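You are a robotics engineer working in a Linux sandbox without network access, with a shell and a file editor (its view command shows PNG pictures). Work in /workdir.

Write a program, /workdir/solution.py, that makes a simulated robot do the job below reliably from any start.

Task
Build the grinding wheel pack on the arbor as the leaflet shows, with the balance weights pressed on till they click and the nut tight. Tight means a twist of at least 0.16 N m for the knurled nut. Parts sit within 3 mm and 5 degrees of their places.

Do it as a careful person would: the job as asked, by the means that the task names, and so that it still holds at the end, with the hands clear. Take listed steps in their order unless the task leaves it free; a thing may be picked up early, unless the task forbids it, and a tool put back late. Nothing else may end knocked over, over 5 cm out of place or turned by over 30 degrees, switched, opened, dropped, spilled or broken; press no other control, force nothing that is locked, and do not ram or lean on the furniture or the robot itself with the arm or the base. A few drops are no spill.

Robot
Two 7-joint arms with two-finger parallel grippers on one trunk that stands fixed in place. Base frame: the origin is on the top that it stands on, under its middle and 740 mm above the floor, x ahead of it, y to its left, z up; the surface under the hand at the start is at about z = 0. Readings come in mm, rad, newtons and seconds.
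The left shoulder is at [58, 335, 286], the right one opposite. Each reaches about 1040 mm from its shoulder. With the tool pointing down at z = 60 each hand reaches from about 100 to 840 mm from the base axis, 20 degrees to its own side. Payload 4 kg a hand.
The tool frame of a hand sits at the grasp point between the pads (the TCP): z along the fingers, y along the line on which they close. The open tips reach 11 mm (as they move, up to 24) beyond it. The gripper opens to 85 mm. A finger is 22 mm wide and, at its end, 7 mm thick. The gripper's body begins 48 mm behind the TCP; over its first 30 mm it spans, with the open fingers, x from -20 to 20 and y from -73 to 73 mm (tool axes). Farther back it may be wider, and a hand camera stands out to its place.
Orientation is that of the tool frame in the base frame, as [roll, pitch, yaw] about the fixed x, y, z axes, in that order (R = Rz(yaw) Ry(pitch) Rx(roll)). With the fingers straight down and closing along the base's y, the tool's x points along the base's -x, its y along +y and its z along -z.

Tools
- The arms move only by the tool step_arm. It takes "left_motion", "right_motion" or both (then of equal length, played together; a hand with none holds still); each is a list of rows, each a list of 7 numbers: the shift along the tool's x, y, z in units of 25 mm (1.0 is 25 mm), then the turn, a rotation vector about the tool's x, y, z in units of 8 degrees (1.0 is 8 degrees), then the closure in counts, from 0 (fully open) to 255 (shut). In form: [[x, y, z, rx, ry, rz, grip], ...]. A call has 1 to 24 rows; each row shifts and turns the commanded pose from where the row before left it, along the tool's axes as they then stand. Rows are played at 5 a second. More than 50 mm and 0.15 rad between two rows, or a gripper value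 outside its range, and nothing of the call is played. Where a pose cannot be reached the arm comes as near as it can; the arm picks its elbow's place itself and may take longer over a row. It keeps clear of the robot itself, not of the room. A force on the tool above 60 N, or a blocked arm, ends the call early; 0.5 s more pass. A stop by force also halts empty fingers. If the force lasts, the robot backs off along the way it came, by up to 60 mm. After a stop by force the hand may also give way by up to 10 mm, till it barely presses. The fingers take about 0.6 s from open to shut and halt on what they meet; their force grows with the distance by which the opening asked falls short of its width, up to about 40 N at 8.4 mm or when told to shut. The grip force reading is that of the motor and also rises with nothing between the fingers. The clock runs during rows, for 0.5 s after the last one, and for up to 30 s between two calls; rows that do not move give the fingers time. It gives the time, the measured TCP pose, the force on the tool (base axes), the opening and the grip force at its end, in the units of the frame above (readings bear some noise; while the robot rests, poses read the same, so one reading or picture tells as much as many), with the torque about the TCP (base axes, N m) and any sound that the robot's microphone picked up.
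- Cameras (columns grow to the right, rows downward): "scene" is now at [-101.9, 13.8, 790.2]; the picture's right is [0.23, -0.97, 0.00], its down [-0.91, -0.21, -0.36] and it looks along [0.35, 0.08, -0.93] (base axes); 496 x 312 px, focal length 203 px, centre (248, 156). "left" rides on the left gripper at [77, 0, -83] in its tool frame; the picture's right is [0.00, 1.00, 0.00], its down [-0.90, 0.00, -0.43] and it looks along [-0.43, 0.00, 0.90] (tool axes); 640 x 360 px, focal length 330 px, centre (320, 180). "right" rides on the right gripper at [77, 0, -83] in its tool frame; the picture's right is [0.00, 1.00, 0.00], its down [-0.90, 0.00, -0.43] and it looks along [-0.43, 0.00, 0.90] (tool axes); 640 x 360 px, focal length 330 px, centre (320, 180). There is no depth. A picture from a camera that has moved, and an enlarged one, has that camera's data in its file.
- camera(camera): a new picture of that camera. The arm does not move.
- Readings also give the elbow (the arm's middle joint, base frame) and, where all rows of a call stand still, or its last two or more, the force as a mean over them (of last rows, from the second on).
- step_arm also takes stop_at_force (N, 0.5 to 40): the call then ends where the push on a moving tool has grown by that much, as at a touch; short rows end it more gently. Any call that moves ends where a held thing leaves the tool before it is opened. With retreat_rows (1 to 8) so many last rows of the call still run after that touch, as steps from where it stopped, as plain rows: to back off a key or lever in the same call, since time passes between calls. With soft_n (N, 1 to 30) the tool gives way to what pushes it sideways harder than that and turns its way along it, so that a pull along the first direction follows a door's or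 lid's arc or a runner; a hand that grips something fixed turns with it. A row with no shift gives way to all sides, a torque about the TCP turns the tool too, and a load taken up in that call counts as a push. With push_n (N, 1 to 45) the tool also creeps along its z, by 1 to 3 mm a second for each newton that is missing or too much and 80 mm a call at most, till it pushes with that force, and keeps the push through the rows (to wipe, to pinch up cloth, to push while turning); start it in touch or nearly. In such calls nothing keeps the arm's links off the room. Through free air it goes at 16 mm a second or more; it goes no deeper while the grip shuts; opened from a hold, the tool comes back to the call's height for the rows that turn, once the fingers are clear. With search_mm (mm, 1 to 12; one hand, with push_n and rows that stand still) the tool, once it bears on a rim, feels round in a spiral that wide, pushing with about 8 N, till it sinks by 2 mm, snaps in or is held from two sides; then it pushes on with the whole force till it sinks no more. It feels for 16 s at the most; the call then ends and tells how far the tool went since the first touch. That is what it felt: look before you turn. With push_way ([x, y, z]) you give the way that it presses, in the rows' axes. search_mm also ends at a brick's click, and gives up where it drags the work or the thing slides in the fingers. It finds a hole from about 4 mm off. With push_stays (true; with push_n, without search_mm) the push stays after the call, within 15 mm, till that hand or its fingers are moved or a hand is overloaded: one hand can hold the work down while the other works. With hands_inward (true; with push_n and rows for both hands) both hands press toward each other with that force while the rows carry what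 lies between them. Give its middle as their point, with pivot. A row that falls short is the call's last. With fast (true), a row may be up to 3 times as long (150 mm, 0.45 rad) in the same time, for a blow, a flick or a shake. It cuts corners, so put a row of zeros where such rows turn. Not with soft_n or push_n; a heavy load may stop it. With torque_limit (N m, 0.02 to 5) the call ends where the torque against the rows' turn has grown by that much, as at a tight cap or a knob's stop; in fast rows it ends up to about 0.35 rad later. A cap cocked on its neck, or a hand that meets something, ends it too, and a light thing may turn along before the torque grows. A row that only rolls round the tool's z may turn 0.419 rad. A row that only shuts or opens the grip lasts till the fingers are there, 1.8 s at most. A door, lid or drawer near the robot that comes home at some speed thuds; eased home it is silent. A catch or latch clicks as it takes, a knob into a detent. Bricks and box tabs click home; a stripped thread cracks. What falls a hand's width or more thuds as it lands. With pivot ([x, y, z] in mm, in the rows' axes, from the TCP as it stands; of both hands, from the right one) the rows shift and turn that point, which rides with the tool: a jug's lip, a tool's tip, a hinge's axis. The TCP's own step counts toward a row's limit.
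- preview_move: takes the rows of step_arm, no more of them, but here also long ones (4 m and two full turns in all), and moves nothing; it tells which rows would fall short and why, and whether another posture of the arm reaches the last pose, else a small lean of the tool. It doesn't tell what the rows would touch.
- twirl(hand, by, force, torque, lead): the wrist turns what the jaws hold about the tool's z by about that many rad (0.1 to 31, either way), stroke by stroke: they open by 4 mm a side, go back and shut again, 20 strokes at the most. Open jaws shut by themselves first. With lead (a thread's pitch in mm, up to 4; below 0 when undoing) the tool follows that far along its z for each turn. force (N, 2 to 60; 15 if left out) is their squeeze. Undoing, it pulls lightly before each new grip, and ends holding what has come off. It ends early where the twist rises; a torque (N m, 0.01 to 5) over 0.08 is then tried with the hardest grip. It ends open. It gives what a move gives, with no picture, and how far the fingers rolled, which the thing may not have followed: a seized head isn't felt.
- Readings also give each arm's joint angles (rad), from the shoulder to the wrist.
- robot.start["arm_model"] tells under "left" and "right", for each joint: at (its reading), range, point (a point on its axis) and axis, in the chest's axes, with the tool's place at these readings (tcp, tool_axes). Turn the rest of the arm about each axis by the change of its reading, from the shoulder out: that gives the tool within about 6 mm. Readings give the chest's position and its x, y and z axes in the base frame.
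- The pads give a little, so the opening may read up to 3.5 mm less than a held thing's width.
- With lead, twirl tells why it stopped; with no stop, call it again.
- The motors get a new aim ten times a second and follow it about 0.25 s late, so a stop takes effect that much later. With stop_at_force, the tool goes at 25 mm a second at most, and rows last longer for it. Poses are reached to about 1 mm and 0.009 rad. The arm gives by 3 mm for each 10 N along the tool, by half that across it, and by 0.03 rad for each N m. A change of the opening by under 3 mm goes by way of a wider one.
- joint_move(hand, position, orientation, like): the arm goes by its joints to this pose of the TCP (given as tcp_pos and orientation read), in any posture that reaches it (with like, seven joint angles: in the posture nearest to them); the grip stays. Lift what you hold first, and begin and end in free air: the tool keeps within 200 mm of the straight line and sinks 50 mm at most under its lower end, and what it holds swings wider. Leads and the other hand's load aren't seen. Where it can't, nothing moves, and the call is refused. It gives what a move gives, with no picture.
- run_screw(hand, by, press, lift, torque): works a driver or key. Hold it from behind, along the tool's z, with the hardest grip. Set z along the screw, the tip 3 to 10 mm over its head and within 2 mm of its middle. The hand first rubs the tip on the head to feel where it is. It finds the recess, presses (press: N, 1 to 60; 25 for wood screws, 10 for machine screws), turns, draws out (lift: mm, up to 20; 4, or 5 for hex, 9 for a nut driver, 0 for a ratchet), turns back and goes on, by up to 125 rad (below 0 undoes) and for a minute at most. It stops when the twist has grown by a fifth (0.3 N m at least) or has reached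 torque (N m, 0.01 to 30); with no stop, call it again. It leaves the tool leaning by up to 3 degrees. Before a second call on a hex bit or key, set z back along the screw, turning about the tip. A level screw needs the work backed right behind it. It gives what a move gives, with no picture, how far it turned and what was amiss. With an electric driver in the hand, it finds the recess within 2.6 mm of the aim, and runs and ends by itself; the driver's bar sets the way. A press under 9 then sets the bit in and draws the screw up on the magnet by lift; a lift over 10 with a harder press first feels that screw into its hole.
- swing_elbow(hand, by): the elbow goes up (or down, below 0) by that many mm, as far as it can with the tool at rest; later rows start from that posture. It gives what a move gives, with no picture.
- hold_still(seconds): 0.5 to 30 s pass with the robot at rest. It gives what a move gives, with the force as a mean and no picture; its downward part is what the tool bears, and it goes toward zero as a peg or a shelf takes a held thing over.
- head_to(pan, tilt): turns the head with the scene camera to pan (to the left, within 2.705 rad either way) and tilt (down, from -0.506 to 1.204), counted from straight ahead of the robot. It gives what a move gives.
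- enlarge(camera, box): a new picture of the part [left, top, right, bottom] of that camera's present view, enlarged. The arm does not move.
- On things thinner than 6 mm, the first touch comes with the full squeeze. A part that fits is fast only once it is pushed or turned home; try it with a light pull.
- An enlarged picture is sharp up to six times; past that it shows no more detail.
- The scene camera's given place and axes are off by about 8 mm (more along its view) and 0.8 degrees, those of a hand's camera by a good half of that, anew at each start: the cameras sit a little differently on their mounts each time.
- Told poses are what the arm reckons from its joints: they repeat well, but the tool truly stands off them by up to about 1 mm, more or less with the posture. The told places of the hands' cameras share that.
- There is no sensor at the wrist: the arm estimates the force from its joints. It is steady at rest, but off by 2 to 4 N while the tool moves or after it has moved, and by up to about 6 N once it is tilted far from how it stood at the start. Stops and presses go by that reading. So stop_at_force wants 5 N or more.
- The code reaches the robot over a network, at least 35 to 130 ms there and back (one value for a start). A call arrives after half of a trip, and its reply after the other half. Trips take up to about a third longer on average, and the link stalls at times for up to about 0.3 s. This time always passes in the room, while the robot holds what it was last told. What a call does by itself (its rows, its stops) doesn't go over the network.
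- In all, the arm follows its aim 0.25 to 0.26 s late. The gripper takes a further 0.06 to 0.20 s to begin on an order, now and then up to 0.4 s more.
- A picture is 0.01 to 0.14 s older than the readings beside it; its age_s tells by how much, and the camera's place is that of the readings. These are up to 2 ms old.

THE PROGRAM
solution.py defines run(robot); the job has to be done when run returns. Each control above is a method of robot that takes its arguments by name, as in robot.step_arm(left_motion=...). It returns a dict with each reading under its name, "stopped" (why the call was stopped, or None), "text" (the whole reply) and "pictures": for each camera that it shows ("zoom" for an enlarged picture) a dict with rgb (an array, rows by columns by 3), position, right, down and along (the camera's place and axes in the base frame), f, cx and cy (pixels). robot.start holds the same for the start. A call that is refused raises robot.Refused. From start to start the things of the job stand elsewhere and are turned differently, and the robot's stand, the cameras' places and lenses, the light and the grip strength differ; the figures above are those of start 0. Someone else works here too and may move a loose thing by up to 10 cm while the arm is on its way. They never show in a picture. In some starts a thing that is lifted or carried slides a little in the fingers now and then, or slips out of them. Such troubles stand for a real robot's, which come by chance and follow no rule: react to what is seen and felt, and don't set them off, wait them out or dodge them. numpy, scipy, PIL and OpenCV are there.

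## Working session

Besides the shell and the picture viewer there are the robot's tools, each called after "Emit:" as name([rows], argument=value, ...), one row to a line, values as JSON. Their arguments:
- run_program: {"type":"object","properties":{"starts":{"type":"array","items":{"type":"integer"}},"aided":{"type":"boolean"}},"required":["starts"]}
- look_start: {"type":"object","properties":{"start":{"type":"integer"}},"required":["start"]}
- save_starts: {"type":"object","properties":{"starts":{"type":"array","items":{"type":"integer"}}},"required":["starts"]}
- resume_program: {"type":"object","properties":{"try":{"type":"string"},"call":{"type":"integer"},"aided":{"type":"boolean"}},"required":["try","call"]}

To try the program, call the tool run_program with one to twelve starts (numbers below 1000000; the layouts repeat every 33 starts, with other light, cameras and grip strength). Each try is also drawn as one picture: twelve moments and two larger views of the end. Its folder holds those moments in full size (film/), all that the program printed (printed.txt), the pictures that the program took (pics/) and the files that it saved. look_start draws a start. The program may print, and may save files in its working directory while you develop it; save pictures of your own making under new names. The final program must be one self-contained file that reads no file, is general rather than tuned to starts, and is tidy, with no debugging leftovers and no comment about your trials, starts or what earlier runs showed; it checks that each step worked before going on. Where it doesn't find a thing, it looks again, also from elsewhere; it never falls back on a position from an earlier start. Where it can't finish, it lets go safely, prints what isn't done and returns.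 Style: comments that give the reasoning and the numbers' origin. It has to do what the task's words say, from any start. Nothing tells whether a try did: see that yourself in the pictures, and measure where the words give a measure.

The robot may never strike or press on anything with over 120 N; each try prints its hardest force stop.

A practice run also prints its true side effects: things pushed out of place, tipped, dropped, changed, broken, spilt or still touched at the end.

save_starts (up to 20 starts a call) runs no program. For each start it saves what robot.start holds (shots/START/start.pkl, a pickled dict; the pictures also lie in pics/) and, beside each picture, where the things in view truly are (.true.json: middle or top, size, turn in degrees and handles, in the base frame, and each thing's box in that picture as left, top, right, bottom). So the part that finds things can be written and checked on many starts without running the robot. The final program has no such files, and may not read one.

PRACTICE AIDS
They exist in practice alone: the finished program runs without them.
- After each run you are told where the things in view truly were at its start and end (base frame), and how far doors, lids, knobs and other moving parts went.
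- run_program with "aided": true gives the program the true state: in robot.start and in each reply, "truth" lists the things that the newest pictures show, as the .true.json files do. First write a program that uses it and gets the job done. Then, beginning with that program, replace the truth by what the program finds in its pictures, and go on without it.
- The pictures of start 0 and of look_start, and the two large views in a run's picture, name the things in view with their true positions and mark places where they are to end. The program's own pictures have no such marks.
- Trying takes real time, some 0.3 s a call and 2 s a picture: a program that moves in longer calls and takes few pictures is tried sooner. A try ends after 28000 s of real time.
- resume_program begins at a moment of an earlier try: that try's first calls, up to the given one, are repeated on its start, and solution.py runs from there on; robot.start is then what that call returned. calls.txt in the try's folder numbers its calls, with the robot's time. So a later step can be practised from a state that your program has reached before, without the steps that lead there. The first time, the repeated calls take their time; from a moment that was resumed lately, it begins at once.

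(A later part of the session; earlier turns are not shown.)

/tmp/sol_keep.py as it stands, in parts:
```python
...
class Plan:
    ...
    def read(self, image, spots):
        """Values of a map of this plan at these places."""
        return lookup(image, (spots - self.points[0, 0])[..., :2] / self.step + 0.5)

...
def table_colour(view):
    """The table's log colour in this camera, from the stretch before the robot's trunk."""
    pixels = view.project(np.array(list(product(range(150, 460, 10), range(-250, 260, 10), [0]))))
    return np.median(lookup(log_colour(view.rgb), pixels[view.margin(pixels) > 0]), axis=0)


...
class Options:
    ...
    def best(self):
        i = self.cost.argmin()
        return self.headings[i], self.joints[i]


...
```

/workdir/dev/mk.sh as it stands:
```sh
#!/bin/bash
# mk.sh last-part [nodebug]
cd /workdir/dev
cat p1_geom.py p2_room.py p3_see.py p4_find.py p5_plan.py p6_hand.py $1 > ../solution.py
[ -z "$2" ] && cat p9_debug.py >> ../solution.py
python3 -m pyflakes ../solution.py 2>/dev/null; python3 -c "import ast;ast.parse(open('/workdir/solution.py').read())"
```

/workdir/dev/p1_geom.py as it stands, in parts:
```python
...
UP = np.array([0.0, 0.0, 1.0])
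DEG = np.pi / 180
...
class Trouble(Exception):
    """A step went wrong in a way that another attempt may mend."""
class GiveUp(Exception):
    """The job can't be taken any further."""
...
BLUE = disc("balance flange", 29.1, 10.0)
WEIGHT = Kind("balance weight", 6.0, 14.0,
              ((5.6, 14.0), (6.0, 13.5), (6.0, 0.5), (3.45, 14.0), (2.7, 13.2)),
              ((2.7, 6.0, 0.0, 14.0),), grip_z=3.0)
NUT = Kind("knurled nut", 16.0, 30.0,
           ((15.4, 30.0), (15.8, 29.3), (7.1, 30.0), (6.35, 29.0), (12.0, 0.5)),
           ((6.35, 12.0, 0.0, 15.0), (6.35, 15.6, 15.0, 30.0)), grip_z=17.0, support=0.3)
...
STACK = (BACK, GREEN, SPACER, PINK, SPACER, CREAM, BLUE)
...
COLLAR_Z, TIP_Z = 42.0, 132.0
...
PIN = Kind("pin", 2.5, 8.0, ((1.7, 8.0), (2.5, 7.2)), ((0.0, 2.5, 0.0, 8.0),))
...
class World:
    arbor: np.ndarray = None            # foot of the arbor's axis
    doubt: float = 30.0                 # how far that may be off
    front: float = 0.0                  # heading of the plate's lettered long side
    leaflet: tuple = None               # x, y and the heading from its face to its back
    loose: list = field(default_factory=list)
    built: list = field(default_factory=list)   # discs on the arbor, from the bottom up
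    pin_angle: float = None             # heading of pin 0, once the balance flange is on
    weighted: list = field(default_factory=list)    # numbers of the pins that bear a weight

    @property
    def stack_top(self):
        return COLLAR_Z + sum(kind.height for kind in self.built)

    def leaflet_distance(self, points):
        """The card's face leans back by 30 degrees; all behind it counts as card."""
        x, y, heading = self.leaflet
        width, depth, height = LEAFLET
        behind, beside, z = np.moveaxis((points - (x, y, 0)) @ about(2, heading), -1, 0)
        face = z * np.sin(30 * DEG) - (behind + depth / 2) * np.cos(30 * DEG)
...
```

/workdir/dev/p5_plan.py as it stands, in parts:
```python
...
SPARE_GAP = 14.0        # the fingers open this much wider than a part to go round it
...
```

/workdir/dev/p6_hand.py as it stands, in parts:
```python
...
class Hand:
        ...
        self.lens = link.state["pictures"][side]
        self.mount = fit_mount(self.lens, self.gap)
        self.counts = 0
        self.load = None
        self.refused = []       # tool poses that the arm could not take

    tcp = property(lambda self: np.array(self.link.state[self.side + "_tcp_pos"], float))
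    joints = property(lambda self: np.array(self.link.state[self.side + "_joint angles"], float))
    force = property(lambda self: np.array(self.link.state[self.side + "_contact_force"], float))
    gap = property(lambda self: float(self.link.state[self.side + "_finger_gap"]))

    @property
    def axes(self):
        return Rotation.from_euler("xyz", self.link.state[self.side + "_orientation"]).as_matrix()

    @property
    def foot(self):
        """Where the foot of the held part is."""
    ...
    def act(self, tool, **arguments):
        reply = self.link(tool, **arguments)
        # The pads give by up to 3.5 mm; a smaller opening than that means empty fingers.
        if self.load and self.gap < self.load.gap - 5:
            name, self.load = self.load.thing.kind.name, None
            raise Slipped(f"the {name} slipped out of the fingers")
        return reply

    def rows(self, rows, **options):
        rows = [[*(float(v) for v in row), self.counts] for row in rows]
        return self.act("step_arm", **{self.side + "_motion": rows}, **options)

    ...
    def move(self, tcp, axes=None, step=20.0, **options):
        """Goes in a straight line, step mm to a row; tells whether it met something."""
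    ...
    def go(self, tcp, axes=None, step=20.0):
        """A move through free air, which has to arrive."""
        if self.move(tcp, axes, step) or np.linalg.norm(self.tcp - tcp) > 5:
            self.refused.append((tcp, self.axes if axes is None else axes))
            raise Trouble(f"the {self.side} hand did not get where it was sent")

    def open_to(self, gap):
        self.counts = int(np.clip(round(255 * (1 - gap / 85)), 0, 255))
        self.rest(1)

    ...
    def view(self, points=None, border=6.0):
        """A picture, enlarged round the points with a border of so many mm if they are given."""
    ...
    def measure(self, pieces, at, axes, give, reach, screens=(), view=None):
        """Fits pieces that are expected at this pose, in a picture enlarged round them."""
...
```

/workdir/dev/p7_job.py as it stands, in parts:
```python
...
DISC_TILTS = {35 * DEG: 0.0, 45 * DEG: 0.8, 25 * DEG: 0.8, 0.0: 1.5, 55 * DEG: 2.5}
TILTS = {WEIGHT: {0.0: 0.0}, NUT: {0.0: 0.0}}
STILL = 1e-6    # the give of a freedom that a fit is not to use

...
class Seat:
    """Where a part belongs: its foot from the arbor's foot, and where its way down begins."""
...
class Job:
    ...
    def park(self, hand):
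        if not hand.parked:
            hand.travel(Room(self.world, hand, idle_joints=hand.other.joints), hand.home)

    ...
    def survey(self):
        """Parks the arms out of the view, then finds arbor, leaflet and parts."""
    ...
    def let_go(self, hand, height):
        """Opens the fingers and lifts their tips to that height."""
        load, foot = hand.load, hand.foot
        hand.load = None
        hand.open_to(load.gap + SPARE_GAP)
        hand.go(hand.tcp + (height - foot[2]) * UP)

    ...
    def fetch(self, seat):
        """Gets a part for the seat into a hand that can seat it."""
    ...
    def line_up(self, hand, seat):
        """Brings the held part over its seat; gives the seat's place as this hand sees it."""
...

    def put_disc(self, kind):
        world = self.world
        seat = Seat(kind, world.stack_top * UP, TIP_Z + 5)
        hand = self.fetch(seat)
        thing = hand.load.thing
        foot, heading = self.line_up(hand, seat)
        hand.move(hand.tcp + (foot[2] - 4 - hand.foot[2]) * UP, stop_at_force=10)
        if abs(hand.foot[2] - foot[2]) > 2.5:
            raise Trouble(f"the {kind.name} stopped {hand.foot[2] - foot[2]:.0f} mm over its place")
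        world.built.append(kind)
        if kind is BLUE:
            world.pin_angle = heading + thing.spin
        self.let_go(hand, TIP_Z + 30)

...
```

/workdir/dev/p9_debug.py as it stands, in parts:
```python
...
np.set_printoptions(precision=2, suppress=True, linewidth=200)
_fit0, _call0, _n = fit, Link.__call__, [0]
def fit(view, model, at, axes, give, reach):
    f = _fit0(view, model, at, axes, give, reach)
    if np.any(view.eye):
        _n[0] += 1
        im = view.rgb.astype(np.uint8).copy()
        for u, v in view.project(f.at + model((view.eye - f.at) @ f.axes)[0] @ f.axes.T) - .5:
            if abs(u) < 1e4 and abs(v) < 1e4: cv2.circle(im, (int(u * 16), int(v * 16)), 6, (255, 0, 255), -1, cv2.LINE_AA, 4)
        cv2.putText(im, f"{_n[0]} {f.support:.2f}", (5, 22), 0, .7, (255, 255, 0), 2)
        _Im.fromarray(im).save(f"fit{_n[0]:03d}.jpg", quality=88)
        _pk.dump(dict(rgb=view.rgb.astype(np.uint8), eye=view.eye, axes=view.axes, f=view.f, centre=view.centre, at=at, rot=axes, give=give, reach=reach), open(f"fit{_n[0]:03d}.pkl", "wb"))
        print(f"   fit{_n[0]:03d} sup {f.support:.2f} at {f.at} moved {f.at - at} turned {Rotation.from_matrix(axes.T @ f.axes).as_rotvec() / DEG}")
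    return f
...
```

Emit:
resume_program(try="015_start0", call=281, aided=true)

```text
start 0: the program ran to its end; ended at 541 s after 27 calls; force stops 0; side effects: none; picture: runs/018_start0/film.png
truly, at the start (base frame, mm): back flange middle [197.0, 364.0, 5.0], turned -98.0 degrees; abrasive wheel middle [227.0, -240.0, 7.0], turned -45.0 degrees; spacer ring middle [300.0, 132.0, 5.0], turned 167.0 degrees; abrasive wheel middle [374.0, -151.0, 7.0], turned 75.0 degrees; spacer ring middle [335.0, -284.0, 5.0], turned -167.0 degrees; abrasive wheel middle [252.0, 37.0, 7.0], turned 21.0 degrees; balance flange middle [126.0, -67.0, 9.0], turned 22.0 degrees; balance weight middle [379.0, -24.0, 7.0], turned 85.0 degrees; knurled nut middle [334.0, 207.0, 15.0], turned -123.0 degrees; leaflet middle [579.0, -46.0, 133.0], turned -87.0 degrees
truly, at the end (base frame, mm): abrasive wheel middle [280.0, -80.0, 58.0], turned -61.0 degrees; abrasive wheel middle [280.0, -80.0, 80.0], turned 30.0 degrees; abrasive wheel middle [280.0, -80.0, 102.0], turned 7.0 degrees; balance flange middle [280.0, -80.0, 117.0], turned 30.0 degrees; balance weight middle [257.0, -80.0, 125.0], turned 10.0 degrees; balance weight middle [292.0, -100.0, 125.0], turned 165.0 degrees; balance weight middle [292.0, -60.0, 125.0], turned -26.0 degrees; knurled nut middle [280.0, -80.0, 134.0], turned -155.0 degrees; leaflet middle [579.0, -46.0, 133.0], turned -87.0 degrees
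[([280.0, -80.0, 134.0], -151.0, {'size': [32.0, 32.0, 30.0], 'tilt': 0, 'foot_top_z': [119.0, 149.0]})]
0 159.1 yaw -2.999 [0.01, 0.28, -0.01] 44.9 0.0 None None None
0 159.1 yaw -2.998 [-0.09, 0.26, -0.02] 31.7 39.6 None None None
0 159.1 yaw -2.998 [-0.1, 0.27, -0.02] 31.7 40.0 None None None
1.5 159.1 yaw -3.016 [-0.01, 0.16, 0.35] 31.7 40.3 None None None
1.5 159.2 yaw -3.040 [0.05, 0.17, 0.28] 31.7 40.2 None None None
([280.0, -80.0, 134.0], -151.0)
1.5 159.2 yaw -3.068 [-0.03, 0.31, 0.27] 31.7 39.8 None None None
1.5 159.2 yaw -3.096 [-0.36, 0.07, 0.15] 31.7 40.2 None None None
([280.0, -80.0, 134.0], -154.0)
1.5 159.2 yaw -3.122 [-0.06, 0.18, 0.26] 31.7 40.0 None None None
1.5 159.2 yaw 3.140 [0.05, 0.14, 0.39] 31.9 39.2 None None None
([280.0, -80.0, 134.0], -155.0)
1.5 159.2 yaw 3.111 [0.02, -0.06, 0.36] 31.9 39.8 None None None
1.5 159.2 yaw 3.084 [-0.08, -0.15, 0.31] 31.9 39.8 None None None
([280.0, -80.0, 134.0], -155.0)
1.5 159.2 yaw 3.058 [0.04, 0.01, 0.3] 31.9 39.9 None None None
1.5 159.2 yaw 3.030 [-0.14, 0.02, 0.29] 31.9 39.8 None None None
([280.0, -80.0, 134.0], -155.0)
1.5 159.2 yaw 3.000 [-0.16, 0.11, 0.25] 31.9 39.7 None None None
1.5 159.2 yaw 2.978 [-0.23, 0.22, 0.16] 31.9 40.0 None None None
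([280.0, -80.0, 134.0], -155.0)
1.5 159.2 yaw 2.953 [-0.03, 0.19, 0.19] 31.7 39.8 None None None
1.5 159.3 yaw 2.927 [-0.28, 0.21, 0.28] 31.7 40.2 None None None
([280.0, -80.0, 134.0], -155.0)
0 158.9 yaw 2.918 [-0.09, -0.11, 0.09] 45.1 0.1 None None None
([280.0, -80.0, 134.0], -155.0)
```

```bash
cd /workdir && python3 - <<'E'
s=open('dev/p7_job.py').read()
a=s.index("    def put_disc(self, kind):")
s=s[:a]+'''    def lower(self, hand, foot, force, step=20.0):
        """Lowers the held part till it meets something; tells how far over foot that was."""
        # The arm gives 3 mm for each 10 N, so the aim has to lie that much and more below.
        hand.move(hand.tcp + (foot[2] - 2 - 0.4 * force - hand.foot[2]) * UP, step=step, stop_at_force=force)
        return hand.foot[2] - foot[2]

    def put_disc(self):
        world = self.world
        kind = STACK[len(world.built)]
        seat = Seat(kind, world.stack_top * UP, TIP_Z + 5)
        hand = self.fetch(seat)
        thing = hand.load.thing
        foot, heading = self.line_up(hand, seat)
        short = self.lower(hand, foot, 10)
        if short > 2.5:
            raise Trouble(f"the {kind.name} stopped {short:.0f} mm over its place")
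        world.built.append(kind)
        if kind is BLUE:
            world.pin_angle = heading + thing.spin
        self.let_go(hand, TIP_Z + 30)

    def put_weight(self):
        world = self.world
        pin = len(world.weighted)
        seat = Seat(WEIGHT, world.pin(pin), world.stack_top + PIN.height + 5)
        hand = self.fetch(seat)
        foot, _ = self.line_up(hand, seat)
        for force in (10, 16, 22):
            short = self.lower(hand, foot, force, step=1.5)
            if hand.link.state.get("heard") and short < 3:
                break
            if short > 5:
                raise Trouble("the balance weight missed its pin")
        else:
            raise Trouble("the balance weight did not click")
        world.weighted.append(pin)
        self.let_go(hand, TIP_Z + 30)

    def put_nut(self):
        world = self.world
        seat = Seat(NUT, world.stack_top * UP, TIP_Z + 5)
        hand = self.fetch(seat)
        foot, _ = self.line_up(hand, seat)
        if self.lower(hand, foot, 6, step=1.5) > TIP_Z + 1 - foot[2]:
            raise Trouble("the knurled nut did not take the thread's tip")
        grasp, hand.load = hand.load, None
        world.nut = grasp.thing
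        world.nut.at = hand.tcp + hand.axes @ grasp.at
        self.run_down(hand, grasp)

    def run_down(self, hand, grasp):
        """Turns the nut, which stands between the fingers, down its thread and tight."""
        world, nut = self.world, self.world.nut
        for _ in range(8):
            reply = hand.act("twirl", hand=hand.side, by=31, lead=PITCH, torque=TIGHT + 0.04)
            found = hand.measure([(NUT, np.zeros(3))], hand.tcp + hand.axes @ grasp.at, np.eye(3),
                                 [2, 2, 3, 0.02, 0.02, STILL], 7)
            if found.support < NUT.support:
                raise Trouble("the knurled nut is not between the fingers")
            nut.at = found.at
            if reply["stopped"] and nut.at[2] < world.stack_top + 3:
                break
        else:
            raise Trouble("the knurled nut does not run down")
        hand.open_to(grasp.gap + SPARE_GAP)
        idle = hand.twist
        hand.open_to(0)
        twists = []
        for _ in range(6):
            hand.rows([[0, 0, 0, 0, 0, 3 / 8]] + [[0] * 6] * 2)
            twists.append(hand.twist - idle)
        print("twists", np.round(twists, 2), idle)
        hand.open_to(grasp.gap + SPARE_GAP)
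        world.tight = np.median(twists[2:]) >= TIGHT
        hand.go(hand.tcp + 60 * UP)

    def back_off(self):
        """After trouble: empty fingers open a little, and any low hand rises straight up."""
        for hand in self.hands:
            if hand.load is None and hand.gap < 60 and not hand.parked:
                hand.open_to(hand.gap + SPARE_GAP)
            near_arbor = np.linalg.norm((hand.tcp - self.world.arbor)[:2]) < 90
            rise = (TIP_Z + 50 if near_arbor else 100) - hand.tcp[2]
            if rise > 0:
                hand.move(hand.tcp + rise * UP, step=10.0)

    def steps_left(self):
        """The leaflet's steps that are still to do, as (what, method)."""
        world = self.world
        return ([(f"put on the {kind.name}", self.put_disc) for kind in STACK[len(world.built):]]
                + [("press on a balance weight", self.put_weight)] * (3 - len(world.weighted))
                + [("put on the knurled nut", self.put_nut)] * (world.nut is None))

    def build(self):
        self.survey()
        for hand in self.hands:
            self.table[hand.side] = table_colour(hand.view())
        while steps := self.steps_left():
            what, step = steps[0]
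            print(f"Next: {what}.")
            self.missed, trouble = None, None
            for _ in range(7):
                try:
                    if trouble:
                        self.back_off()
                    if len(self.steps_left()) == len(steps):
                        step()
                    break
                except Trouble as caught:
                    trouble = caught
                    print(f"Trouble: {trouble}.")
            else:
                raise GiveUp(trouble)
        for hand in self.hands:
            self.park(hand)


def run(robot):
    job = Job(robot)
    try:
        job.build()
        print("DONE", job.world.tight)
    except GiveUp as reason:
        print("GAVE UP", reason)
'''
s=s.replace("TILTS = {WEIGHT: {0.0: 0.0}, NUT: {0.0: 0.0}}","TILTS = {WEIGHT: {0.0: 0.0, 25 * DEG: 2.0, 35 * DEG: 2.5, 45 * DEG: 3.5}, NUT: {0.0: 0.0}}")
s=s.replace("STILL = 1e-6","PITCH = 1.75    # of an M12 thread\nTIGHT = 0.16    # N m, from the task\nSTILL = 1e-6")
open('dev/p7_job.py','w').write(s)

s=open('dev/p1_geom.py').read()
s=s.replace("that bear a weight\n","that bear a weight\n    nut: Thing = None                   # once it is on the thread\n    tight: bool = False\n")
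open('dev/p1_geom.py','w').write(s)

s=open('dev/p6_hand.py').read()
s=s.replace('''    force = property(lambda self: np.array(self.link.state[self.side + "_contact_force"], float))
''','''    twist = property(lambda self: float(self.link.state[self.side + "_wrist_torque"][2]))
''')
s=s.replace('''        if self.move(tcp, axes, step) or np.linalg.norm(self.tcp - tcp) > 5:
''','''        met = self.move(tcp, axes, step)
        if not met and np.linalg.norm(self.tcp - tcp) > 2.5:
            met = self.move(tcp, axes, step)    # after a press the rows start from an aim that lay off
        if met or np.linalg.norm(self.tcp - tcp) > 5:
''')
open('dev/p6_hand.py','w').write(s)

s=open('dev/p9_debug.py').read()
s=s.replace("_fit0, _call0","""import builtins as _b
_log = open('log.txt', 'w')
def print(*a):
    _b.print(*a, file=_log, flush=True)
    if str(a[0]).startswith(('Trouble', 'DONE', 'GAVE', 'twists', 'Not done', 'Done')): _b.print(*(str(x)[:110] for x in a))
_fit0, _call0""")
s=s.replace("        _pk.dump(dict(rgb","        if f.support < 0.7: _pk.dump(dict(rgb")
s+='''
_scan0 = Job.scan
def _scan(self, hand=None):
    _scan0(self, hand)
    print('   scan', hand and hand.side, self.world.arbor, [(t.kind.name[:9], *np.round(t.at[:2]).astype(int).tolist(), t.doubt) for t in self.world.loose])
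Job.scan = _scan
_plan0 = Job.plan
def _plan(self, things, seat):
    r = _plan0(self, things, seat)
    print('   plan', r[0].side, r[1].thing.kind, r[1].thing.at, 'tilt %.0f' % (np.arccos(-r[1].axes[2, 2]) / DEG), 'cost %.1f' % r[2].cost.min(), 'head %.0f' % (r[2].best()[0] / DEG), r[3])
    return r
Job.plan = _plan
'''
open('dev/p9_debug.py','w').write(s)
E
dev/mk.sh p7_job.py
```

```text
(no output)
```

Emit:
run_program(starts=[1,2,3,4,5,6])

```text
start 1: the program ran to its end; ended at 328 s after 313 calls; force stops 0; side effects: pack weight1 is still touched; picture: runs/019_start1/film.png
truly, at the start (base frame, mm): back flange middle [738.0, 24.0, 5.0], turned -150.0 degrees; abrasive wheel middle [512.0, -49.0, 7.0], turned -48.0 degrees; spacer ring middle [542.0, 107.0, 5.0], turned 17.0 degrees; abrasive wheel middle [836.0, -62.0, 7.0], turned 23.0 degrees; spacer ring middle [409.0, -100.0, 5.0], turned 103.0 degrees; abrasive wheel middle [726.0, -70.0, 7.0], turned 146.0 degrees; balance flange middle [334.0, -154.0, 9.0], turned -70.0 degrees; balance weight middle [485.0, 41.0, 7.0], turned 156.0 degrees; balance weight middle [346.0, -77.0, 7.0], turned 94.0 degrees; balance weight middle [510.0, -124.0, 7.0], turned -101.0 degrees; knurled nut middle [731.0, 113.0, 15.0], turned -15.0 degrees; leaflet middle [651.0, -280.0, 133.0], turned -177.0 degrees
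truly, at the end (base frame, mm): abrasive wheel middle [620.0, 20.0, 58.0], turned -48.0 degrees; abrasive wheel middle [620.0, 20.0, 80.0], turned 9.0 degrees; abrasive wheel middle [620.0, 20.0, 102.0], turned -169.0 degrees; balance flange middle [592.0, 5.0, 146.0], turned -57.0 degrees; balance weight middle [573.0, -7.0, 154.0], turned -118.0 degrees; balance weight middle [591.0, 28.0, 154.0], turned 113.0 degrees; balance weight middle [510.0, -124.0, 7.0], turned -101.0 degrees; knurled nut middle [731.0, 113.0, 15.0], turned -15.0 degrees; leaflet middle [651.0, -280.0, 133.0], turned -177.0 degrees
Trouble: the cream wheel slipped out of the fingers.
Trouble: the balance weight did not click.
Trouble: the pack does not look as it should.
Trouble: the pack does not look as it should.
Trouble: the pack does not look as it should.
Trouble: the pack does not look as it should.
Trouble: the pack does not look as it should.
Trouble: the pack does not look as it should.
GAVE UP the pack does not look as it should

start 2: the program ran to its end; ended at 316 s after 275 calls; force stops 0; side effects: pack weight2 is still touched; picture: runs/019_start2/film.png
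truly, at the start (base frame, mm): back flange middle [360.0, -63.0, 5.0], turned 118.0 degrees; abrasive wheel middle [464.0, -198.0, 7.0], turned -56.0 degrees; spacer ring middle [326.0, 9.0, 5.0], turned -97.0 degrees; abrasive wheel middle [200.0, -191.0, 7.0], turned -128.0 degrees; spacer ring middle [475.0, 109.0, 5.0], turned 104.0 degrees; abrasive wheel middle [244.0, -60.0, 7.0], turned 36.0 degrees; balance flange middle [801.0, -123.0, 9.0], turned -57.0 degrees; balance weight middle [399.0, 101.0, 7.0], turned 157.0 degrees; balance weight middle [577.0, 35.0, 7.0], turned 68.0 degrees; balance weight middle [669.0, 131.0, 7.0], turned 87.0 degrees; knurled nut middle [292.0, -200.0, 15.0], turned -152.0 degrees; leaflet middle [485.0, 280.0, 133.0], turned -3.0 degrees
truly, at the end (base frame, mm): abrasive wheel middle [480.0, -20.0, 58.0], turned -41.0 degrees; abrasive wheel middle [480.0, -20.0, 80.0], turned -86.0 degrees; abrasive wheel middle [480.0, -20.0, 102.0], turned 92.0 degrees; balance flange middle [480.0, -20.0, 117.0], turned 9.0 degrees; balance weight middle [394.0, 65.0, 6.0], turned -179.0 degrees; balance weight middle [477.0, -26.0, 163.0], turned 147.0 degrees; balance weight middle [669.0, 131.0, 7.0], turned 87.0 degrees; knurled nut middle [292.0, -200.0, 15.0], turned -152.0 degrees; leaflet middle [485.0, 280.0, 133.0], turned -3.0 degrees
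Trouble: the balance flange slipped out of the fingers.
Trouble: the balance weight slipped out of the fingers.
Trouble: the balance weight did not click.
Trouble: the balance weight did not click.
Trouble: the balance weight did not click.
Trouble: the balance weight does not sit in the fingers as it should.
Trouble: the balance weight does not sit in the fingers as it should.
Trouble: the balance weight does not sit in the fingers as it should.
GAVE UP the balance weight does not sit in the fingers as it should

start 3: the program ran to its end; ended at 331 s after 270 calls; force stops 0; side effects: pack front is still touched; pack weight1 is still touched; picture: runs/019_start3/film.png
truly, at the start (base frame, mm): back flange middle [604.0, -166.0, 5.0], turned 14.0 degrees; abrasive wheel middle [570.0, 92.0, 7.0], turned -65.0 degrees; spacer ring middle [433.0, -202.0, 5.0], turned -34.0 degrees; abrasive wheel middle [111.0, 35.0, 7.0], turned -47.0 degrees; spacer ring middle [613.0, -248.0, 5.0], turned 174.0 degrees; abrasive wheel middle [373.0, 86.0, 7.0], turned -114.0 degrees; balance flange middle [681.0, 6.0, 9.0], turned 116.0 degrees; balance weight middle [370.0, -62.0, 7.0], turned 170.0 degrees; balance weight middle [309.0, -128.0, 7.0], turned -116.0 degrees; balance weight middle [635.0, 102.0, 7.0], turned 120.0 degrees; knurled nut middle [265.0, -17.0, 15.0], turned -103.0 degrees; leaflet middle [536.0, 262.0, 133.0], turned -4.0 degrees
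truly, at the end (base frame, mm): abrasive wheel middle [480.0, -20.0, 58.0], turned -95.0 degrees; abrasive wheel middle [480.0, -20.0, 80.0], turned 56.0 degrees; abrasive wheel middle [480.0, -20.0, 102.0], turned -86.0 degrees; balance flange middle [480.0, -20.0, 117.0], turned 147.0 degrees; balance weight middle [461.0, -9.0, 134.0], turned -115.0 degrees; balance weight middle [493.0, -1.0, 125.0], turned -104.0 degrees; balance weight middle [635.0, 102.0, 7.0], turned 120.0 degrees; knurled nut middle [265.0, -17.0, 15.0], turned -103.0 degrees; leaflet middle [536.0, 262.0, 133.0], turned -4.0 degrees
Trouble: the balance weight did not click.
Trouble: the balance weight did not click.
Trouble: the balance weight missed its pin.
Trouble: the balance weight missed its pin.
Trouble: the balance weight missed its pin.
Trouble: the balance weight missed its pin.
Trouble: the balance weight missed its pin.
GAVE UP the balance weight missed its pin

start 4: the program ran to its end; ended at 572 s after 306 calls; force stops 0; side effects: none; picture: runs/019_start4/film.png
truly, at the start (base frame, mm): back flange middle [212.0, 35.0, 5.0], turned -122.0 degrees; abrasive wheel middle [131.0, -163.0, 7.0], turned -123.0 degrees; spacer ring middle [238.0, 139.0, 5.0], turned -67.0 degrees; abrasive wheel middle [269.0, 302.0, 7.0], turned -113.0 degrees; spacer ring middle [356.0, -182.0, 5.0], turned -84.0 degrees; abrasive wheel middle [382.0, -65.0, 7.0], turned 172.0 degrees; balance flange middle [258.0, -321.0, 9.0], turned 30.0 degrees; balance weight middle [296.0, 63.0, 7.0], turned -120.0 degrees; balance weight middle [380.0, -131.0, 7.0], turned 154.0 degrees; knurled nut middle [165.0, 250.0, 15.0], turned -74.0 degrees; leaflet middle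 [539.0, -39.0, 133.0], turned -93.0 degrees
truly, at the end (base frame, mm): back flange middle [280.0, -80.0, 47.0], turned -92.0 degrees; abrasive wheel middle [280.0, -80.0, 58.0], turned -107.0 degrees; abrasive wheel middle [280.0, -80.0, 80.0], turned -98.0 degrees; abrasive wheel middle [280.0, -80.0, 102.0], turned 156.0 degrees; balance flange middle [280.0, -80.0, 117.0], turned 30.0 degrees; balance weight middle [292.0, -60.0, 125.0], turned 165.0 degrees; balance weight middle [257.0, -80.0, 125.0], turned 112.0 degrees; balance weight middle [291.0, -100.0, 125.0], turned 169.0 degrees; knurled nut middle [280.0, -80.0, 134.0], turned -10.0 degrees
Trouble: the spacer ring is not between the fingers.
twists [0.25 0.24 0.32 0.37 0.33 0.28] 0.14
DONE True

start 5: the program ran to its end; ended at 528 s after 286 calls; force stops 0; side effects: none; picture: runs/019_start5/film.png
truly, at the start (base frame, mm): back flange middle [357.0, -186.0, 5.0], turned -162.0 degrees; abrasive wheel middle [398.0, -361.0, 7.0], turned -169.0 degrees; spacer ring middle [249.0, -138.0, 5.0], turned -131.0 degrees; abrasive wheel middle [277.0, 104.0, 7.0], turned 68.0 degrees; spacer ring middle [164.0, -374.0, 5.0], turned 60.0 degrees; abrasive wheel middle [251.0, -10.0, 7.0], turned 81.0 degrees; balance flange middle [392.0, -524.0, 9.0], turned -8.0 degrees; knurled nut middle [387.0, -15.0, 15.0], turned -118.0 degrees; leaflet middle [572.0, -251.0, 133.0], turned -87.0 degrees
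truly, at the end (base frame, mm): abrasive wheel middle [280.0, -280.0, 58.0], turned 176.0 degrees; abrasive wheel middle [280.0, -280.0, 80.0], turned 129.0 degrees; abrasive wheel middle [280.0, -280.0, 102.0], turned 142.0 degrees; balance flange middle [280.0, -280.0, 117.0], turned -89.0 degrees; balance weight middle [291.0, -260.0, 125.0], turned -11.0 degrees; balance weight middle [291.0, -300.0, 125.0], turned 9.0 degrees; balance weight middle [257.0, -280.0, 125.0], turned 90.0 degrees; knurled nut middle [280.0, -280.0, 134.0], turned -132.0 degrees
twists [0.27 0.26 0.43 0.52 0.38 0.45] -0.15
DONE True

start 6: the program ran to its end; ended at 528 s after 270 calls; force stops 0; side effects: none; picture: runs/019_start6/film.png
truly, at the start (base frame, mm): back flange middle [273.0, -64.0, 5.0], turned -171.0 degrees; abrasive wheel middle [371.0, -81.0, 7.0], turned 107.0 degrees; spacer ring middle [260.0, 10.0, 5.0], turned 134.0 degrees; abrasive wheel middle [393.0, 93.0, 7.0], turned 72.0 degrees; spacer ring middle [594.0, 48.0, 5.0], turned 84.0 degrees; abrasive wheel middle [136.0, -2.0, 7.0], turned 84.0 degrees; balance flange middle [582.0, -134.0, 9.0], turned 173.0 degrees; balance weight middle [663.0, -79.0, 7.0], turned -124.0 degrees; balance weight middle [503.0, -115.0, 7.0], turned 6.0 degrees; balance weight middle [721.0, 94.0, 7.0], turned -95.0 degrees; knurled nut middle [280.0, 92.0, 15.0], turned -72.0 degrees; leaflet middle [424.0, 273.0, 133.0], turned 9.0 degrees
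truly, at the end (base frame, mm): abrasive wheel middle [480.0, -20.0, 58.0], turned 47.0 degrees; abrasive wheel middle [480.0, -20.0, 80.0], turned -71.0 degrees; abrasive wheel middle [480.0, -19.0, 102.0], turned -170.0 degrees; balance flange middle [480.0, -20.0, 117.0], turned 119.0 degrees; balance weight middle [500.0, -8.0, 125.0], turned -124.0 degrees; balance weight middle [460.0, -8.0, 125.0], turned 5.0 degrees; balance weight middle [480.0, -42.0, 125.0], turned -35.0 degrees; knurled nut middle [480.0, -20.0, 134.0], turned -101.0 degrees
twists [0.38 0.36 0.29 0.46 0.38 0.39] -0.03
DONE True
```

```bash
cd /workdir && for s in 1 2 3; do echo == $s; grep -B9 "did not click" runs/019_start$s/log.txt | cut -c1-235 | sed 's/stopped in row/row/; s/the force on the tool changed by as m[a-z]*//' | head -22; done; grep -h "snap" runs/019_start*/log.txt | cut -c1-130
```

```text
== 1
  #281 304.1 step_arm l  [598.6, 6.8, 166.4] F[0.3, 0.4, -1.1] gap 12.0/28.5  
   fit068 sup 0.72 at [599.01   6.83 139.26] moved [0.02 0.   0.02] turned [-0.03 -0.05 -0.  ]
  #283 305.2 step_arm l  [599.1, 8.5, 158.2] F[0.4, 0.8, 0.0] gap 12.0/27.8  
   fit069 sup 0.74 at [599.38   8.47 130.93] moved [-0.13 -0.05 -0.12] turned [ 0.04  0.16 -0.  ]
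  #285 306.2 step_arm l  [598.9, 6.9, 158.6] F[-0.1, 1.0, -0.6] gap 12.0/28.7  
   fit070 sup 0.68 at [599.56   7.19 131.49] moved [0.14 0.07 0.15] turned [ 0.05 -0.19  0.  ]
  #287 309.2 step_arm l {'stop_at_force': 10} [598.7, 6.4, 149.6] F[0.1, 1.1, -0.3] gap 12.0/28.3 {'stopped': 'row 11 (left hand): ', 'heard': 'snap'} 
  #288 311.6 step_arm l {'stop_at_force': 16} [599.1, 6.5, 143.9] F[-2.3, 2.6, 9.6] gap 12.0/27.7  
  #289 313.6 step_arm l {'stop_at_force': 22} [599.4, 5.4, 141.9] F[-3.6, 3.4, 18.7] gap 12.0/28.2  
Trouble: the balance weight did not click.
== 2
  #228 273.3 joint_move r  [539.3, -26.6, 163.1] F[0.6, -2.0, -1.3] gap 12.0/15.8  dq 0.02
  #229 275.6 joint_move r  [481.4, -31.4, 174.3] F[1.5, -2.8, 1.0] gap 12.0/15.7  dq 0.06
   fit060 sup 0.86 at [482.31 -31.95 145.62] moved [ 0.18 -0.13 -0.17] turned [ 0.03  0.62 -0.  ]
   fit061 sup 0.76 at [480.07 -21.03  -0.95] moved [ 0.71 -0.57 -0.95] turned [-0.28  0.05 -0.11]
  #232 276.9 step_arm r  [459.1, -8.0, 169.2] F[-0.2, -1.8, 1.1] gap 12.0/15.4  
   fit062 sup 0.86 at [459.91  -8.66 140.38] moved [ 0.14 -0.11 -0.13] turned [-0.17  0.47  0.  ]
  #234 281.6 step_arm r {'stop_at_force': 10} [460.1, -8.6, 147.0] F[0.6, -3.1, 1.6] gap 12.0/15.2 {'stopped': 'row 19 (right hand): '} 
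  #235 283.4 step_arm r {'stop_at_force': 16} [461.4, -8.9, 143.8] F[0.7, -4.5, 8.7] gap 12.0/15.6  
  #236 285.1 step_arm r {'stop_at_force': 22} [461.9, -8.6, 142.0] F[-2.3, -4.6, 19.3] gap 12.0/16.2  
Trouble: the balance weight did not click.
--
  #243 289.8 step_arm r  [459.9, -9.0, 160.4] F[2.1, -2.7, 0.3] gap 12.0/15.8  
   fit066 sup 0.67 at [460.65  -9.02 131.16] moved [ 0.46 -0.41  0.42] turned [-0.  -1.8 -0. ]
  #245 290.6 step_arm r  [458.1, -8.0, 161.1] F[1.3, -1.7, 0.9] gap 12.0/15.8  
   fit067 sup 0.56 at [458.75  -7.8  131.7 ] moved [-0.49  0.58 -0.18] turned [-0.3  -0.08 -0.  ]
  #247 291.5 step_arm r  [459.1, -9.1, 159.7] F[0.4, -1.6, 1.6] gap 12.0/15.2  
   fit068 sup 0.70 at [460.05  -9.09 129.96] moved [ 0.3   0.1  -0.34] turned [ 0.22 -0.05  0.  ]
  #249 294.8 step_arm r {'stop_at_force': 10} [459.7, -8.7, 147.7] F[1.3, -2.6, 1.8] gap 12.0/15.8 {'stopped': 'row 12 (right hand): '} 
  #250 296.6 step_arm r {'stop_at_force': 16} [460.7, -10.1, 142.8] F[3.7, -3.9, 7.7] gap 12.0/15.4  
  #251 297.9 step_arm r {'stop_at_force': 22} [460.7, -9.9, 142.1] F[-0.1, -6.1, 16.4] gap 12.0/15.9  
Trouble: the balance weight did not click.
--
== 3
   fit058 sup 0.88 at [483.55 -31.46 144.69] moved [ 0.52 -0.61 -0.97] turned [ 0.16  0.18 -0.  ]
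   fit059 sup 0.85 at [479.85 -19.76   0.19] moved [-0.54  0.16  0.19] turned [ 0.06  0.28 -0.48]
  #203 265.2 step_arm r  [459.4, -7.8, 168.8] F[-0.2, 2.1, -1.0] gap 12.2/29.1  
   fit060 sup 0.80 at [461.3   -9.84 138.82] moved [ 0.73 -0.79 -0.98] turned [ 0.11  1.33 -0.  ]
  #205 266.2 step_arm r  [459.1, -6.0, 160.8] F[-0.6, 1.5, -1.1] gap 12.2/29.5  
   fit061 sup 0.86 at [460.5   -7.56 130.67] moved [ 0.06 -0.06 -0.09] turned [-0.04  0.23  0.  ]
  #207 269.5 step_arm r {'stop_at_force': 10} [459.6, -5.7, 152.8] F[-1.7, 1.6, -0.5] gap 12.2/30.3 {'stopped': 'row 12 (right hand): '} 
  #208 272.0 step_arm r {'stop_at_force': 16} [459.3, -5.3, 151.1] F[-1.1, 1.9, -0.8] gap 12.2/29.7 {'stopped': 'row 9 (right hand): '} 
  #209 274.6 step_arm r {'stop_at_force': 22} [459.1, -4.4, 146.9] F[-5.1, 1.3, 16.4] gap 12.2/29.9  
Trouble: the balance weight did not click.
  #210 276.0 step_arm r  [459.5, -6.7, 172.5] F[-1.8, -0.9, -1.7] gap 12.2/29.2  
  #211 277.0 joint_move r  [481.6, -29.6, 176.2] F[-1.1, 1.5, -1.1] gap 12.2/29.2  dq 0.04
   fit062 sup 0.52 at [481.64 -29.72 146.39] moved [-1.19  1.23  0.33] turned [-0.01  1.34  0.  ]
   fit063 sup 0.83 at [480.06 -20.03   0.14] moved [ 0.22 -0.27  0.14] turned [ 0.12  0.26 -1.22]
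  #214 278.5 step_arm r  [461.5, -8.4, 169.6] F[-0.8, 2.7, -1.2] gap 12.2/29.8  
   fit064 sup 0.57 at [460.95  -7.98 140.59] moved [-0.12  0.2   0.8 ] turned [-0.03  0.89  0.  ]
  #216 283.3 step_arm r {'stop_at_force': 10} [461.4, -8.5, 144.4] F[-0.9, -0.6, 3.9] gap 12.2/29.6  
  #217 284.7 step_arm r {'stop_at_force': 16} [461.6, -8.4, 142.6] F[-1.9, -1.2, 12.0] gap 12.2/30.0  
  #218 286.3 step_arm r {'stop_at_force': 22} [461.6, -8.3, 142.4] F[-5.3, -3.3, 23.5] gap 12.2/30.1  
Trouble: the balance weight did not click.
  #263 282.4 step_arm l {'stop_at_force': 10} [620.3, 44.3, 144.4] F[-1.3, 2.3, 8.8] gap 12.0/22.8 {'heard': 'snap'} 
  #287 309.2 step_arm l {'stop_at_force': 10} [598.7, 6.4, 149.6] F[0.1, 1.1, -0.3] gap 12.0/28.3 {'stopped': 'stopped in row 11 (
  #184 243.3 step_arm r {'stop_at_force': 10} [500.3, -7.8, 144.7] F[-4.1, 0.4, 7.6] gap 12.2/32.2 {'heard': 'snap'} 
  #201 254.6 step_arm l {'stop_at_force': 10} [291.3, -59.0, 144.3] F[-0.1, -0.2, 1.8] gap 11.8/28.0 {'stopped': 'stopped in row 1
  #220 276.7 step_arm l {'stop_at_force': 10} [257.3, -78.8, 145.0] F[1.9, -0.8, 2.9] gap 11.8/26.6 {'stopped': 'stopped in row 19
  #240 301.6 step_arm l {'stop_at_force': 10} [290.4, -99.2, 144.0] F[0.4, 2.5, 6.0] gap 11.8/26.5 {'heard': 'snap'} 
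  #199 251.2 step_arm l {'stop_at_force': 10} [289.0, -292.7, 145.4] F[-1.5, 0.5, 7.8] gap 12.0/31.3 {'heard': 'snap'} 
  #219 274.2 step_arm l {'stop_at_force': 10} [293.2, -256.1, 147.0] F[0.2, 2.1, 6.4] gap 12.0/38.3 {'heard': 'snap'} 
  #241 305.0 step_arm l {'stop_at_force': 10} [255.2, -279.9, 144.0] F[-1.2, 1.7, 8.1] gap 12.0/32.2 {'heard': 'snap'} 
  #191 250.3 step_arm r {'stop_at_force': 10} [498.2, -7.9, 143.7] F[-1.1, -0.7, 7.4] gap 12.0/23.1 {'heard': 'snap'} 
  #212 275.7 step_arm r {'stop_at_force': 10} [458.8, -7.7, 144.7] F[0.3, -0.8, 0.8] gap 12.0/27.9 {'stopped': 'stopped in row 19 
  #231 302.7 step_arm r {'stop_at_force': 10} [478.2, -45.1, 146.9] F[-2.1, -1.3, 9.2] gap 12.0/27.8 {'heard': 'snap'} 
```

```bash
cd /workdir && for s in 1 2; do echo == $s; grep -B7 -A14 "slipped" runs/019_start$s/log.txt | cut -c1-200 ; done
```

```text
== 1
  #181 191.7 step_arm l  [716.1, -32.0, 97.5] F[0.2, 0.5, -0.3] gap 72.4/0.1  
   fit041 sup 0.69 at [725.61 -68.98   0.69] moved [-0.07 -0.23  0.69] turned [ 0.02 -0.01  0.  ]
  #184 193.4 step_arm l  [724.6, -65.8, 49.5] F[0.2, 0.2, 0.5] gap 72.8/0.2  
  #185 195.1 step_arm l {'stop_at_force': 8} [724.7, -65.7, 23.1] F[0.8, 0.9, 0.7] gap 72.4/0.1  
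   fit042 sup 0.78 at [725.94 -68.94   0.08] moved [0.32 0.04 0.08] turned [-0.01 -0.01 -0.  ]
  #187 196.9 step_arm l  [724.7, -65.9, 23.3] F[0.6, 0.9, 0.7] gap 58.0/31.5  
  #188 198.3 step_arm l  [725.0, -66.4, 93.7] F[0.4, -0.4, -0.6] gap 47.2/0.0  
Trouble: the cream wheel slipped out of the fingers.
  #189 199.3 step_arm l  [725.2, -66.5, 93.5] F[0.4, -0.5, -0.3] gap 61.6/0.1  
  #190 200.2 step_arm l  [725.3, -66.2, 99.7] F[0.5, 0.1, -0.8] gap 61.6/0.0  
  #191 202.5 joint_move l  [725.9, 74.9, 232.3] F[0.7, -0.7, -0.8] gap 61.6/0.1  dq 0.07
   scan left [618.78  19.85   0.  ] [('balance w', 347, -78, 8.0), ('knurled n', 730, 115, 8.0), ('balance w', 484, 40, 3.0), ('balance f', 333, -153, 3.0), ('balance w', 510, -124, 3.0), ('cream whe'
   plan left cream wheel [725.03 -66.58   0.  ] tilt 35 cost 5.2 head 285 None
  #202 209.0 joint_move l  [715.3, -30.5, 97.3] F[0.9, 0.6, 0.9] gap 61.6/0.1  dq 0.00
  #203 210.2 step_arm l  [715.4, -30.5, 97.4] F[1.0, 0.9, 0.7] gap 71.6/0.0  
   fit043 sup 0.71 at [725.23 -67.41   0.37] moved [ 0.26 -0.18  0.37] turned [ 0.02 -0.   -0.  ]
  #206 211.9 step_arm l  [724.6, -64.3, 50.3] F[0.6, -0.1, 0.2] gap 72.0/0.0  
  #207 213.7 step_arm l {'stop_at_force': 8} [724.7, -64.7, 22.8] F[0.2, 0.1, 2.0] gap 71.6/0.0  
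   fit044 sup 0.79 at [725.95 -67.47   0.18] moved [ 0.72 -0.07  0.18] turned [-0.01 -0.01  0.  ]
  #209 215.1 step_arm l  [724.5, -64.8, 22.8] F[0.2, 0.3, 2.2] gap 57.6/26.0  
  #210 216.6 step_arm l  [724.4, -65.1, 93.8] F[2.0, -0.3, -1.8] gap 57.6/26.2  
   fit045 sup 0.82 at [725.09 -67.95  70.7 ] moved [-0.76 -0.25 -0.29] turned [-0.22  0.31  0.  ]
== 2
  #160 197.1 step_arm l {'stop_at_force': 8} [798.5, -120.9, 22.6] F[0.1, 1.9, -0.3] gap 72.0/0.1  
   fit046 sup 0.96 at [ 800.49 -123.04   -0.14] moved [-0.41  0.52 -0.14] turned [-0.    0.01  0.  ]
  #162 199.0 step_arm l  [798.7, -121.9, 23.3] F[0.1, 0.9, 2.1] gap 58.0/17.1  
  #163 201.1 step_arm l  [799.1, -122.1, 92.2] F[-0.5, 1.6, -1.2] gap 58.0/16.9  
   fit047 sup 0.93 at [ 800.92 -123.28   68.37] moved [ 0.05 -0.1  -0.53] turned [0.03 0.02 0.1 ]
  #165 204.3 joint_move l  [695.4, -91.8, 150.5] F[-0.6, 1.9, -0.7] gap 58.0/16.8  dq 0.03
  #166 207.1 joint_move l  [614.5, -23.5, 150.1] F[-0.7, 0.9, 0.5] gap 48.8/0.1 {'stopped': 'stopped (left hand): the held thing left the tool; the commanded pose ', 'heard': 'thud', 'stopped (left ha
Trouble: the balance flange slipped out of the fingers.
  #167 208.1 step_arm l  [614.6, -25.0, 149.2] F[-1.2, 1.8, 1.8] gap 62.8/0.1  
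  #168 210.2 joint_move l  [765.5, 13.6, 232.5] F[-0.8, 2.0, -0.9] gap 62.8/0.2  dq 0.03
   scan left [480.14 -19.45   0.  ] [('balance w', 671, 131, 12.0), ('knurled n', 292, -199, 3.0), ('balance w', 399, 100, 3.0), ('balance w', 577, 34, 3.0)]
  #179 218.4 joint_move l  [434.7, 330.2, 580.0] F[0.8, 1.2, 0.0] gap 62.8/0.1  dq 0.07
   scan left [480.14 -19.45   0.  ] [('knurled n', 292, -199, 3.0), ('balance w', 399, 100, 3.0), ('balance w', 577, 34, 3.0), ('balance f', 668, -73, 8.0), ('balance w', 670, 128, 8.0)]
   plan right balance flange [668. -73.   0.] tilt 25 cost 3.8 head 15 None
  #187 225.9 joint_move r  [642.9, -79.4, 102.7] F[0.1, -2.1, -0.6] gap 85.2/0.0  dq 0.01
  #188 227.0 step_arm r  [642.8, -79.3, 102.6] F[0.3, -2.0, -0.9] gap 72.0/0.1  
   fit048 sup 0.89 at [665.55 -68.79  -0.92] moved [-0.45  0.21 -0.92] turned [ 0.01  0.01 -0.  ]
  #191 228.7 step_arm r  [665.7, -69.0, 47.1] F[-0.1, -2.2, 0.6] gap 72.0/0.0  
  #192 230.2 step_arm r {'stop_at_force': 8} [664.6, -68.6, 22.2] F[0.8, -1.2, 0.0] gap 72.0/0.1  
   fit049 sup 0.89 at [666.06 -69.    -0.57] moved [ 0.51 -0.21 -0.57] turned [-0.01  0.03  0.  ]
  #194 231.6 step_arm r  [664.7, -68.8, 22.7] F[1.3, -1.7, 0.5] gap 58.0/17.1  
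  #195 233.0 step_arm r  [664.2, -69.6, 92.4] F[0.9, -2.1, 0.1] gap 58.0/17.9  
--
  #210 252.0 step_arm r  [400.0, 99.6, 55.0] F[1.6, -1.5, 1.1] gap 26.4/0.1  
  #211 253.8 step_arm r {'stop_at_force': 8} [399.7, 99.1, 26.1] F[0.0, -1.9, 0.8] gap 26.4/0.1  
   fit055 sup 0.88 at [399.67  99.62  -1.38] moved [-0.05  0.13 -1.38] turned [ 0.01  0.05 -0.  ]
  #213 255.2 step_arm r  [399.7, 99.2, 26.5] F[0.1, -1.9, 0.6] gap 12.0/17.0  
  #214 256.5 step_arm r  [399.4, 99.4, 96.8] F[0.6, -3.2, 0.1] gap 12.0/16.9  
   fit056 sup 0.75 at [399.44  99.67  69.22] moved [ 0.07 -0.15 -1.08] turned [-0.37 -0.23 -0.  ]
  #216 258.2 joint_move r  [394.7, 77.6, 156.5] F[0.3, -2.2, 0.7] gap 4.0/0.1 {'heard': 'thud'} dq 0.04
Trouble: the balance weight slipped out of the fingers.
  #217 259.2 step_arm r  [394.7, 77.7, 156.4] F[0.4, -2.4, 1.0] gap 18.0/0.0  
   plan right balance weight [575.13  33.89   0.  ] tilt 0 cost 6.6 head 60 None
  #218 263.3 joint_move r  [574.7, 33.6, 111.3] F[0.6, -2.9, 0.9] gap 18.0/0.1  dq 0.01
  #219 264.3 step_arm r  [574.7, 33.6, 111.2] F[0.3, -2.9, 1.4] gap 26.0/0.0  
   fit057 sup 0.93 at [575.1   33.34  -1.92] moved [-0.8  -1.08 -1.92] turned [ 0.01  0.   -0.  ]
  #222 265.7 step_arm r  [575.4, 33.5, 55.0] F[0.7, -3.6, 1.6] gap 26.0/0.2  
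  #223 267.4 step_arm r {'stop_at_force': 8} [575.3, 33.5, 26.1] F[2.2, -2.2, -0.1] gap 26.0/0.0  
   fit058 sup 0.89 at [575.7   33.29  -1.02] moved [ 0.6  -0.04 -1.02] turned [0.04 0.04 0.  ]
  #225 268.4 step_arm r  [575.4, 33.6, 26.5] F[1.7, -2.1, -0.6] gap 12.0/15.9  
  #226 269.8 step_arm r  [575.9, 33.9, 96.5] F[1.0, -2.4, 0.6] gap 12.0/15.4  
   fit059 sup 0.72 at [575.3   32.42  68.02] moved [-0.76 -1.26 -1.98] turned [-0.15  1.75  0.  ]
  #228 273.3 joint_move r  [539.3, -26.6, 163.1] F[0.6, -2.0, -1.3] gap 12.0/15.8  dq 0.02
  #229 275.6 joint_move r  [481.4, -31.4, 174.3] F[1.5, -2.8, 1.0] gap 12.0/15.7  dq 0.06
   fit060 sup 0.86 at [482.31 -31.95 145.62] moved [ 0.18 -0.13 -0.17] turned [ 0.03  0.62 -0.  ]
```

```bash
cd /workdir && for s in 1 2 3 4 5 6; do echo "== $s: $(grep -o ' [lr] .*gap [0-9.]*/[0-9.]*' runs/019_start$s/log.txt | awk '{split($NF,a,"/"); if (a[2]>5 && !p) printf "%s%s ", $1,$NF; p=(a[2]>5)}')"; done; cat > solution.py <<'E'
import numpy as np
def run(robot):
    def g(c, n=3):
        r = robot.step_arm(right_motion=[[0,0,0,0,0,0,c]]*n)
        print(c, r['right_finger_gap'], r['right_grasp_force'], end='; ')
    for c in (108, 115, 130, 160, 255, 255, 60, 255, 60, 255, 60, 108, 60, 108, 60, 120, 60, 90, 95, 100, 105, 110, 115, 120): g(c)
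    r = robot.twirl(hand='right', by=0.2, force=60, torque=0.3)
    print(r['text'][-300:])
E
```

```text
== 1: l44.0/31.1 l58.0/31.7 l36.0/25.8 l57.6/31.6 l36.0/28.3 l58.0/31.5 l57.6/26.0 l57.6/28.3 l12.0/23.1 l12.0/28.8 
== 2: l44.0/20.9 l57.6/16.5 l35.6/20.4 l57.6/16.8 l36.0/20.8 l57.6/17.4 l58.0/17.1 r58.0/17.1 r12.0/17.0 r12.0/15.9 
== 3: l44.2/39.6 l57.6/40.4 l35.5/40.2 l57.9/32.9 l35.8/40.3 l57.6/39.9 l57.6/39.8 r12.2/32.3 r12.2/28.9 
== 4: l44.0/36.1 l58.1/30.5 l35.5/36.5 l57.7/30.3 l35.9/36.5 l57.7/30.0 l58.1/36.1 l11.8/28.6 l11.8/27.1 l11.8/25.9 r31.8/36.3 r31.8/29.3 r31.4/36.5 
== 5: l43.9/43.4 l57.6/35.5 l36.0/43.3 l57.6/43.0 l36.0/42.9 l57.6/43.0 l57.6/43.1 l12.0/31.3 l12.0/38.4 l12.0/32.2 l32.0/35.1 l31.6/43.3 
== 6: l43.7/30.1 l58.0/25.9 l35.7/27.4 l58.0/24.5 l35.9/24.5 l57.5/30.2 l57.5/24.4 r12.0/24.6 r12.0/28.0 r12.0/27.2 r31.9/25.3 r31.5/30.3 
```

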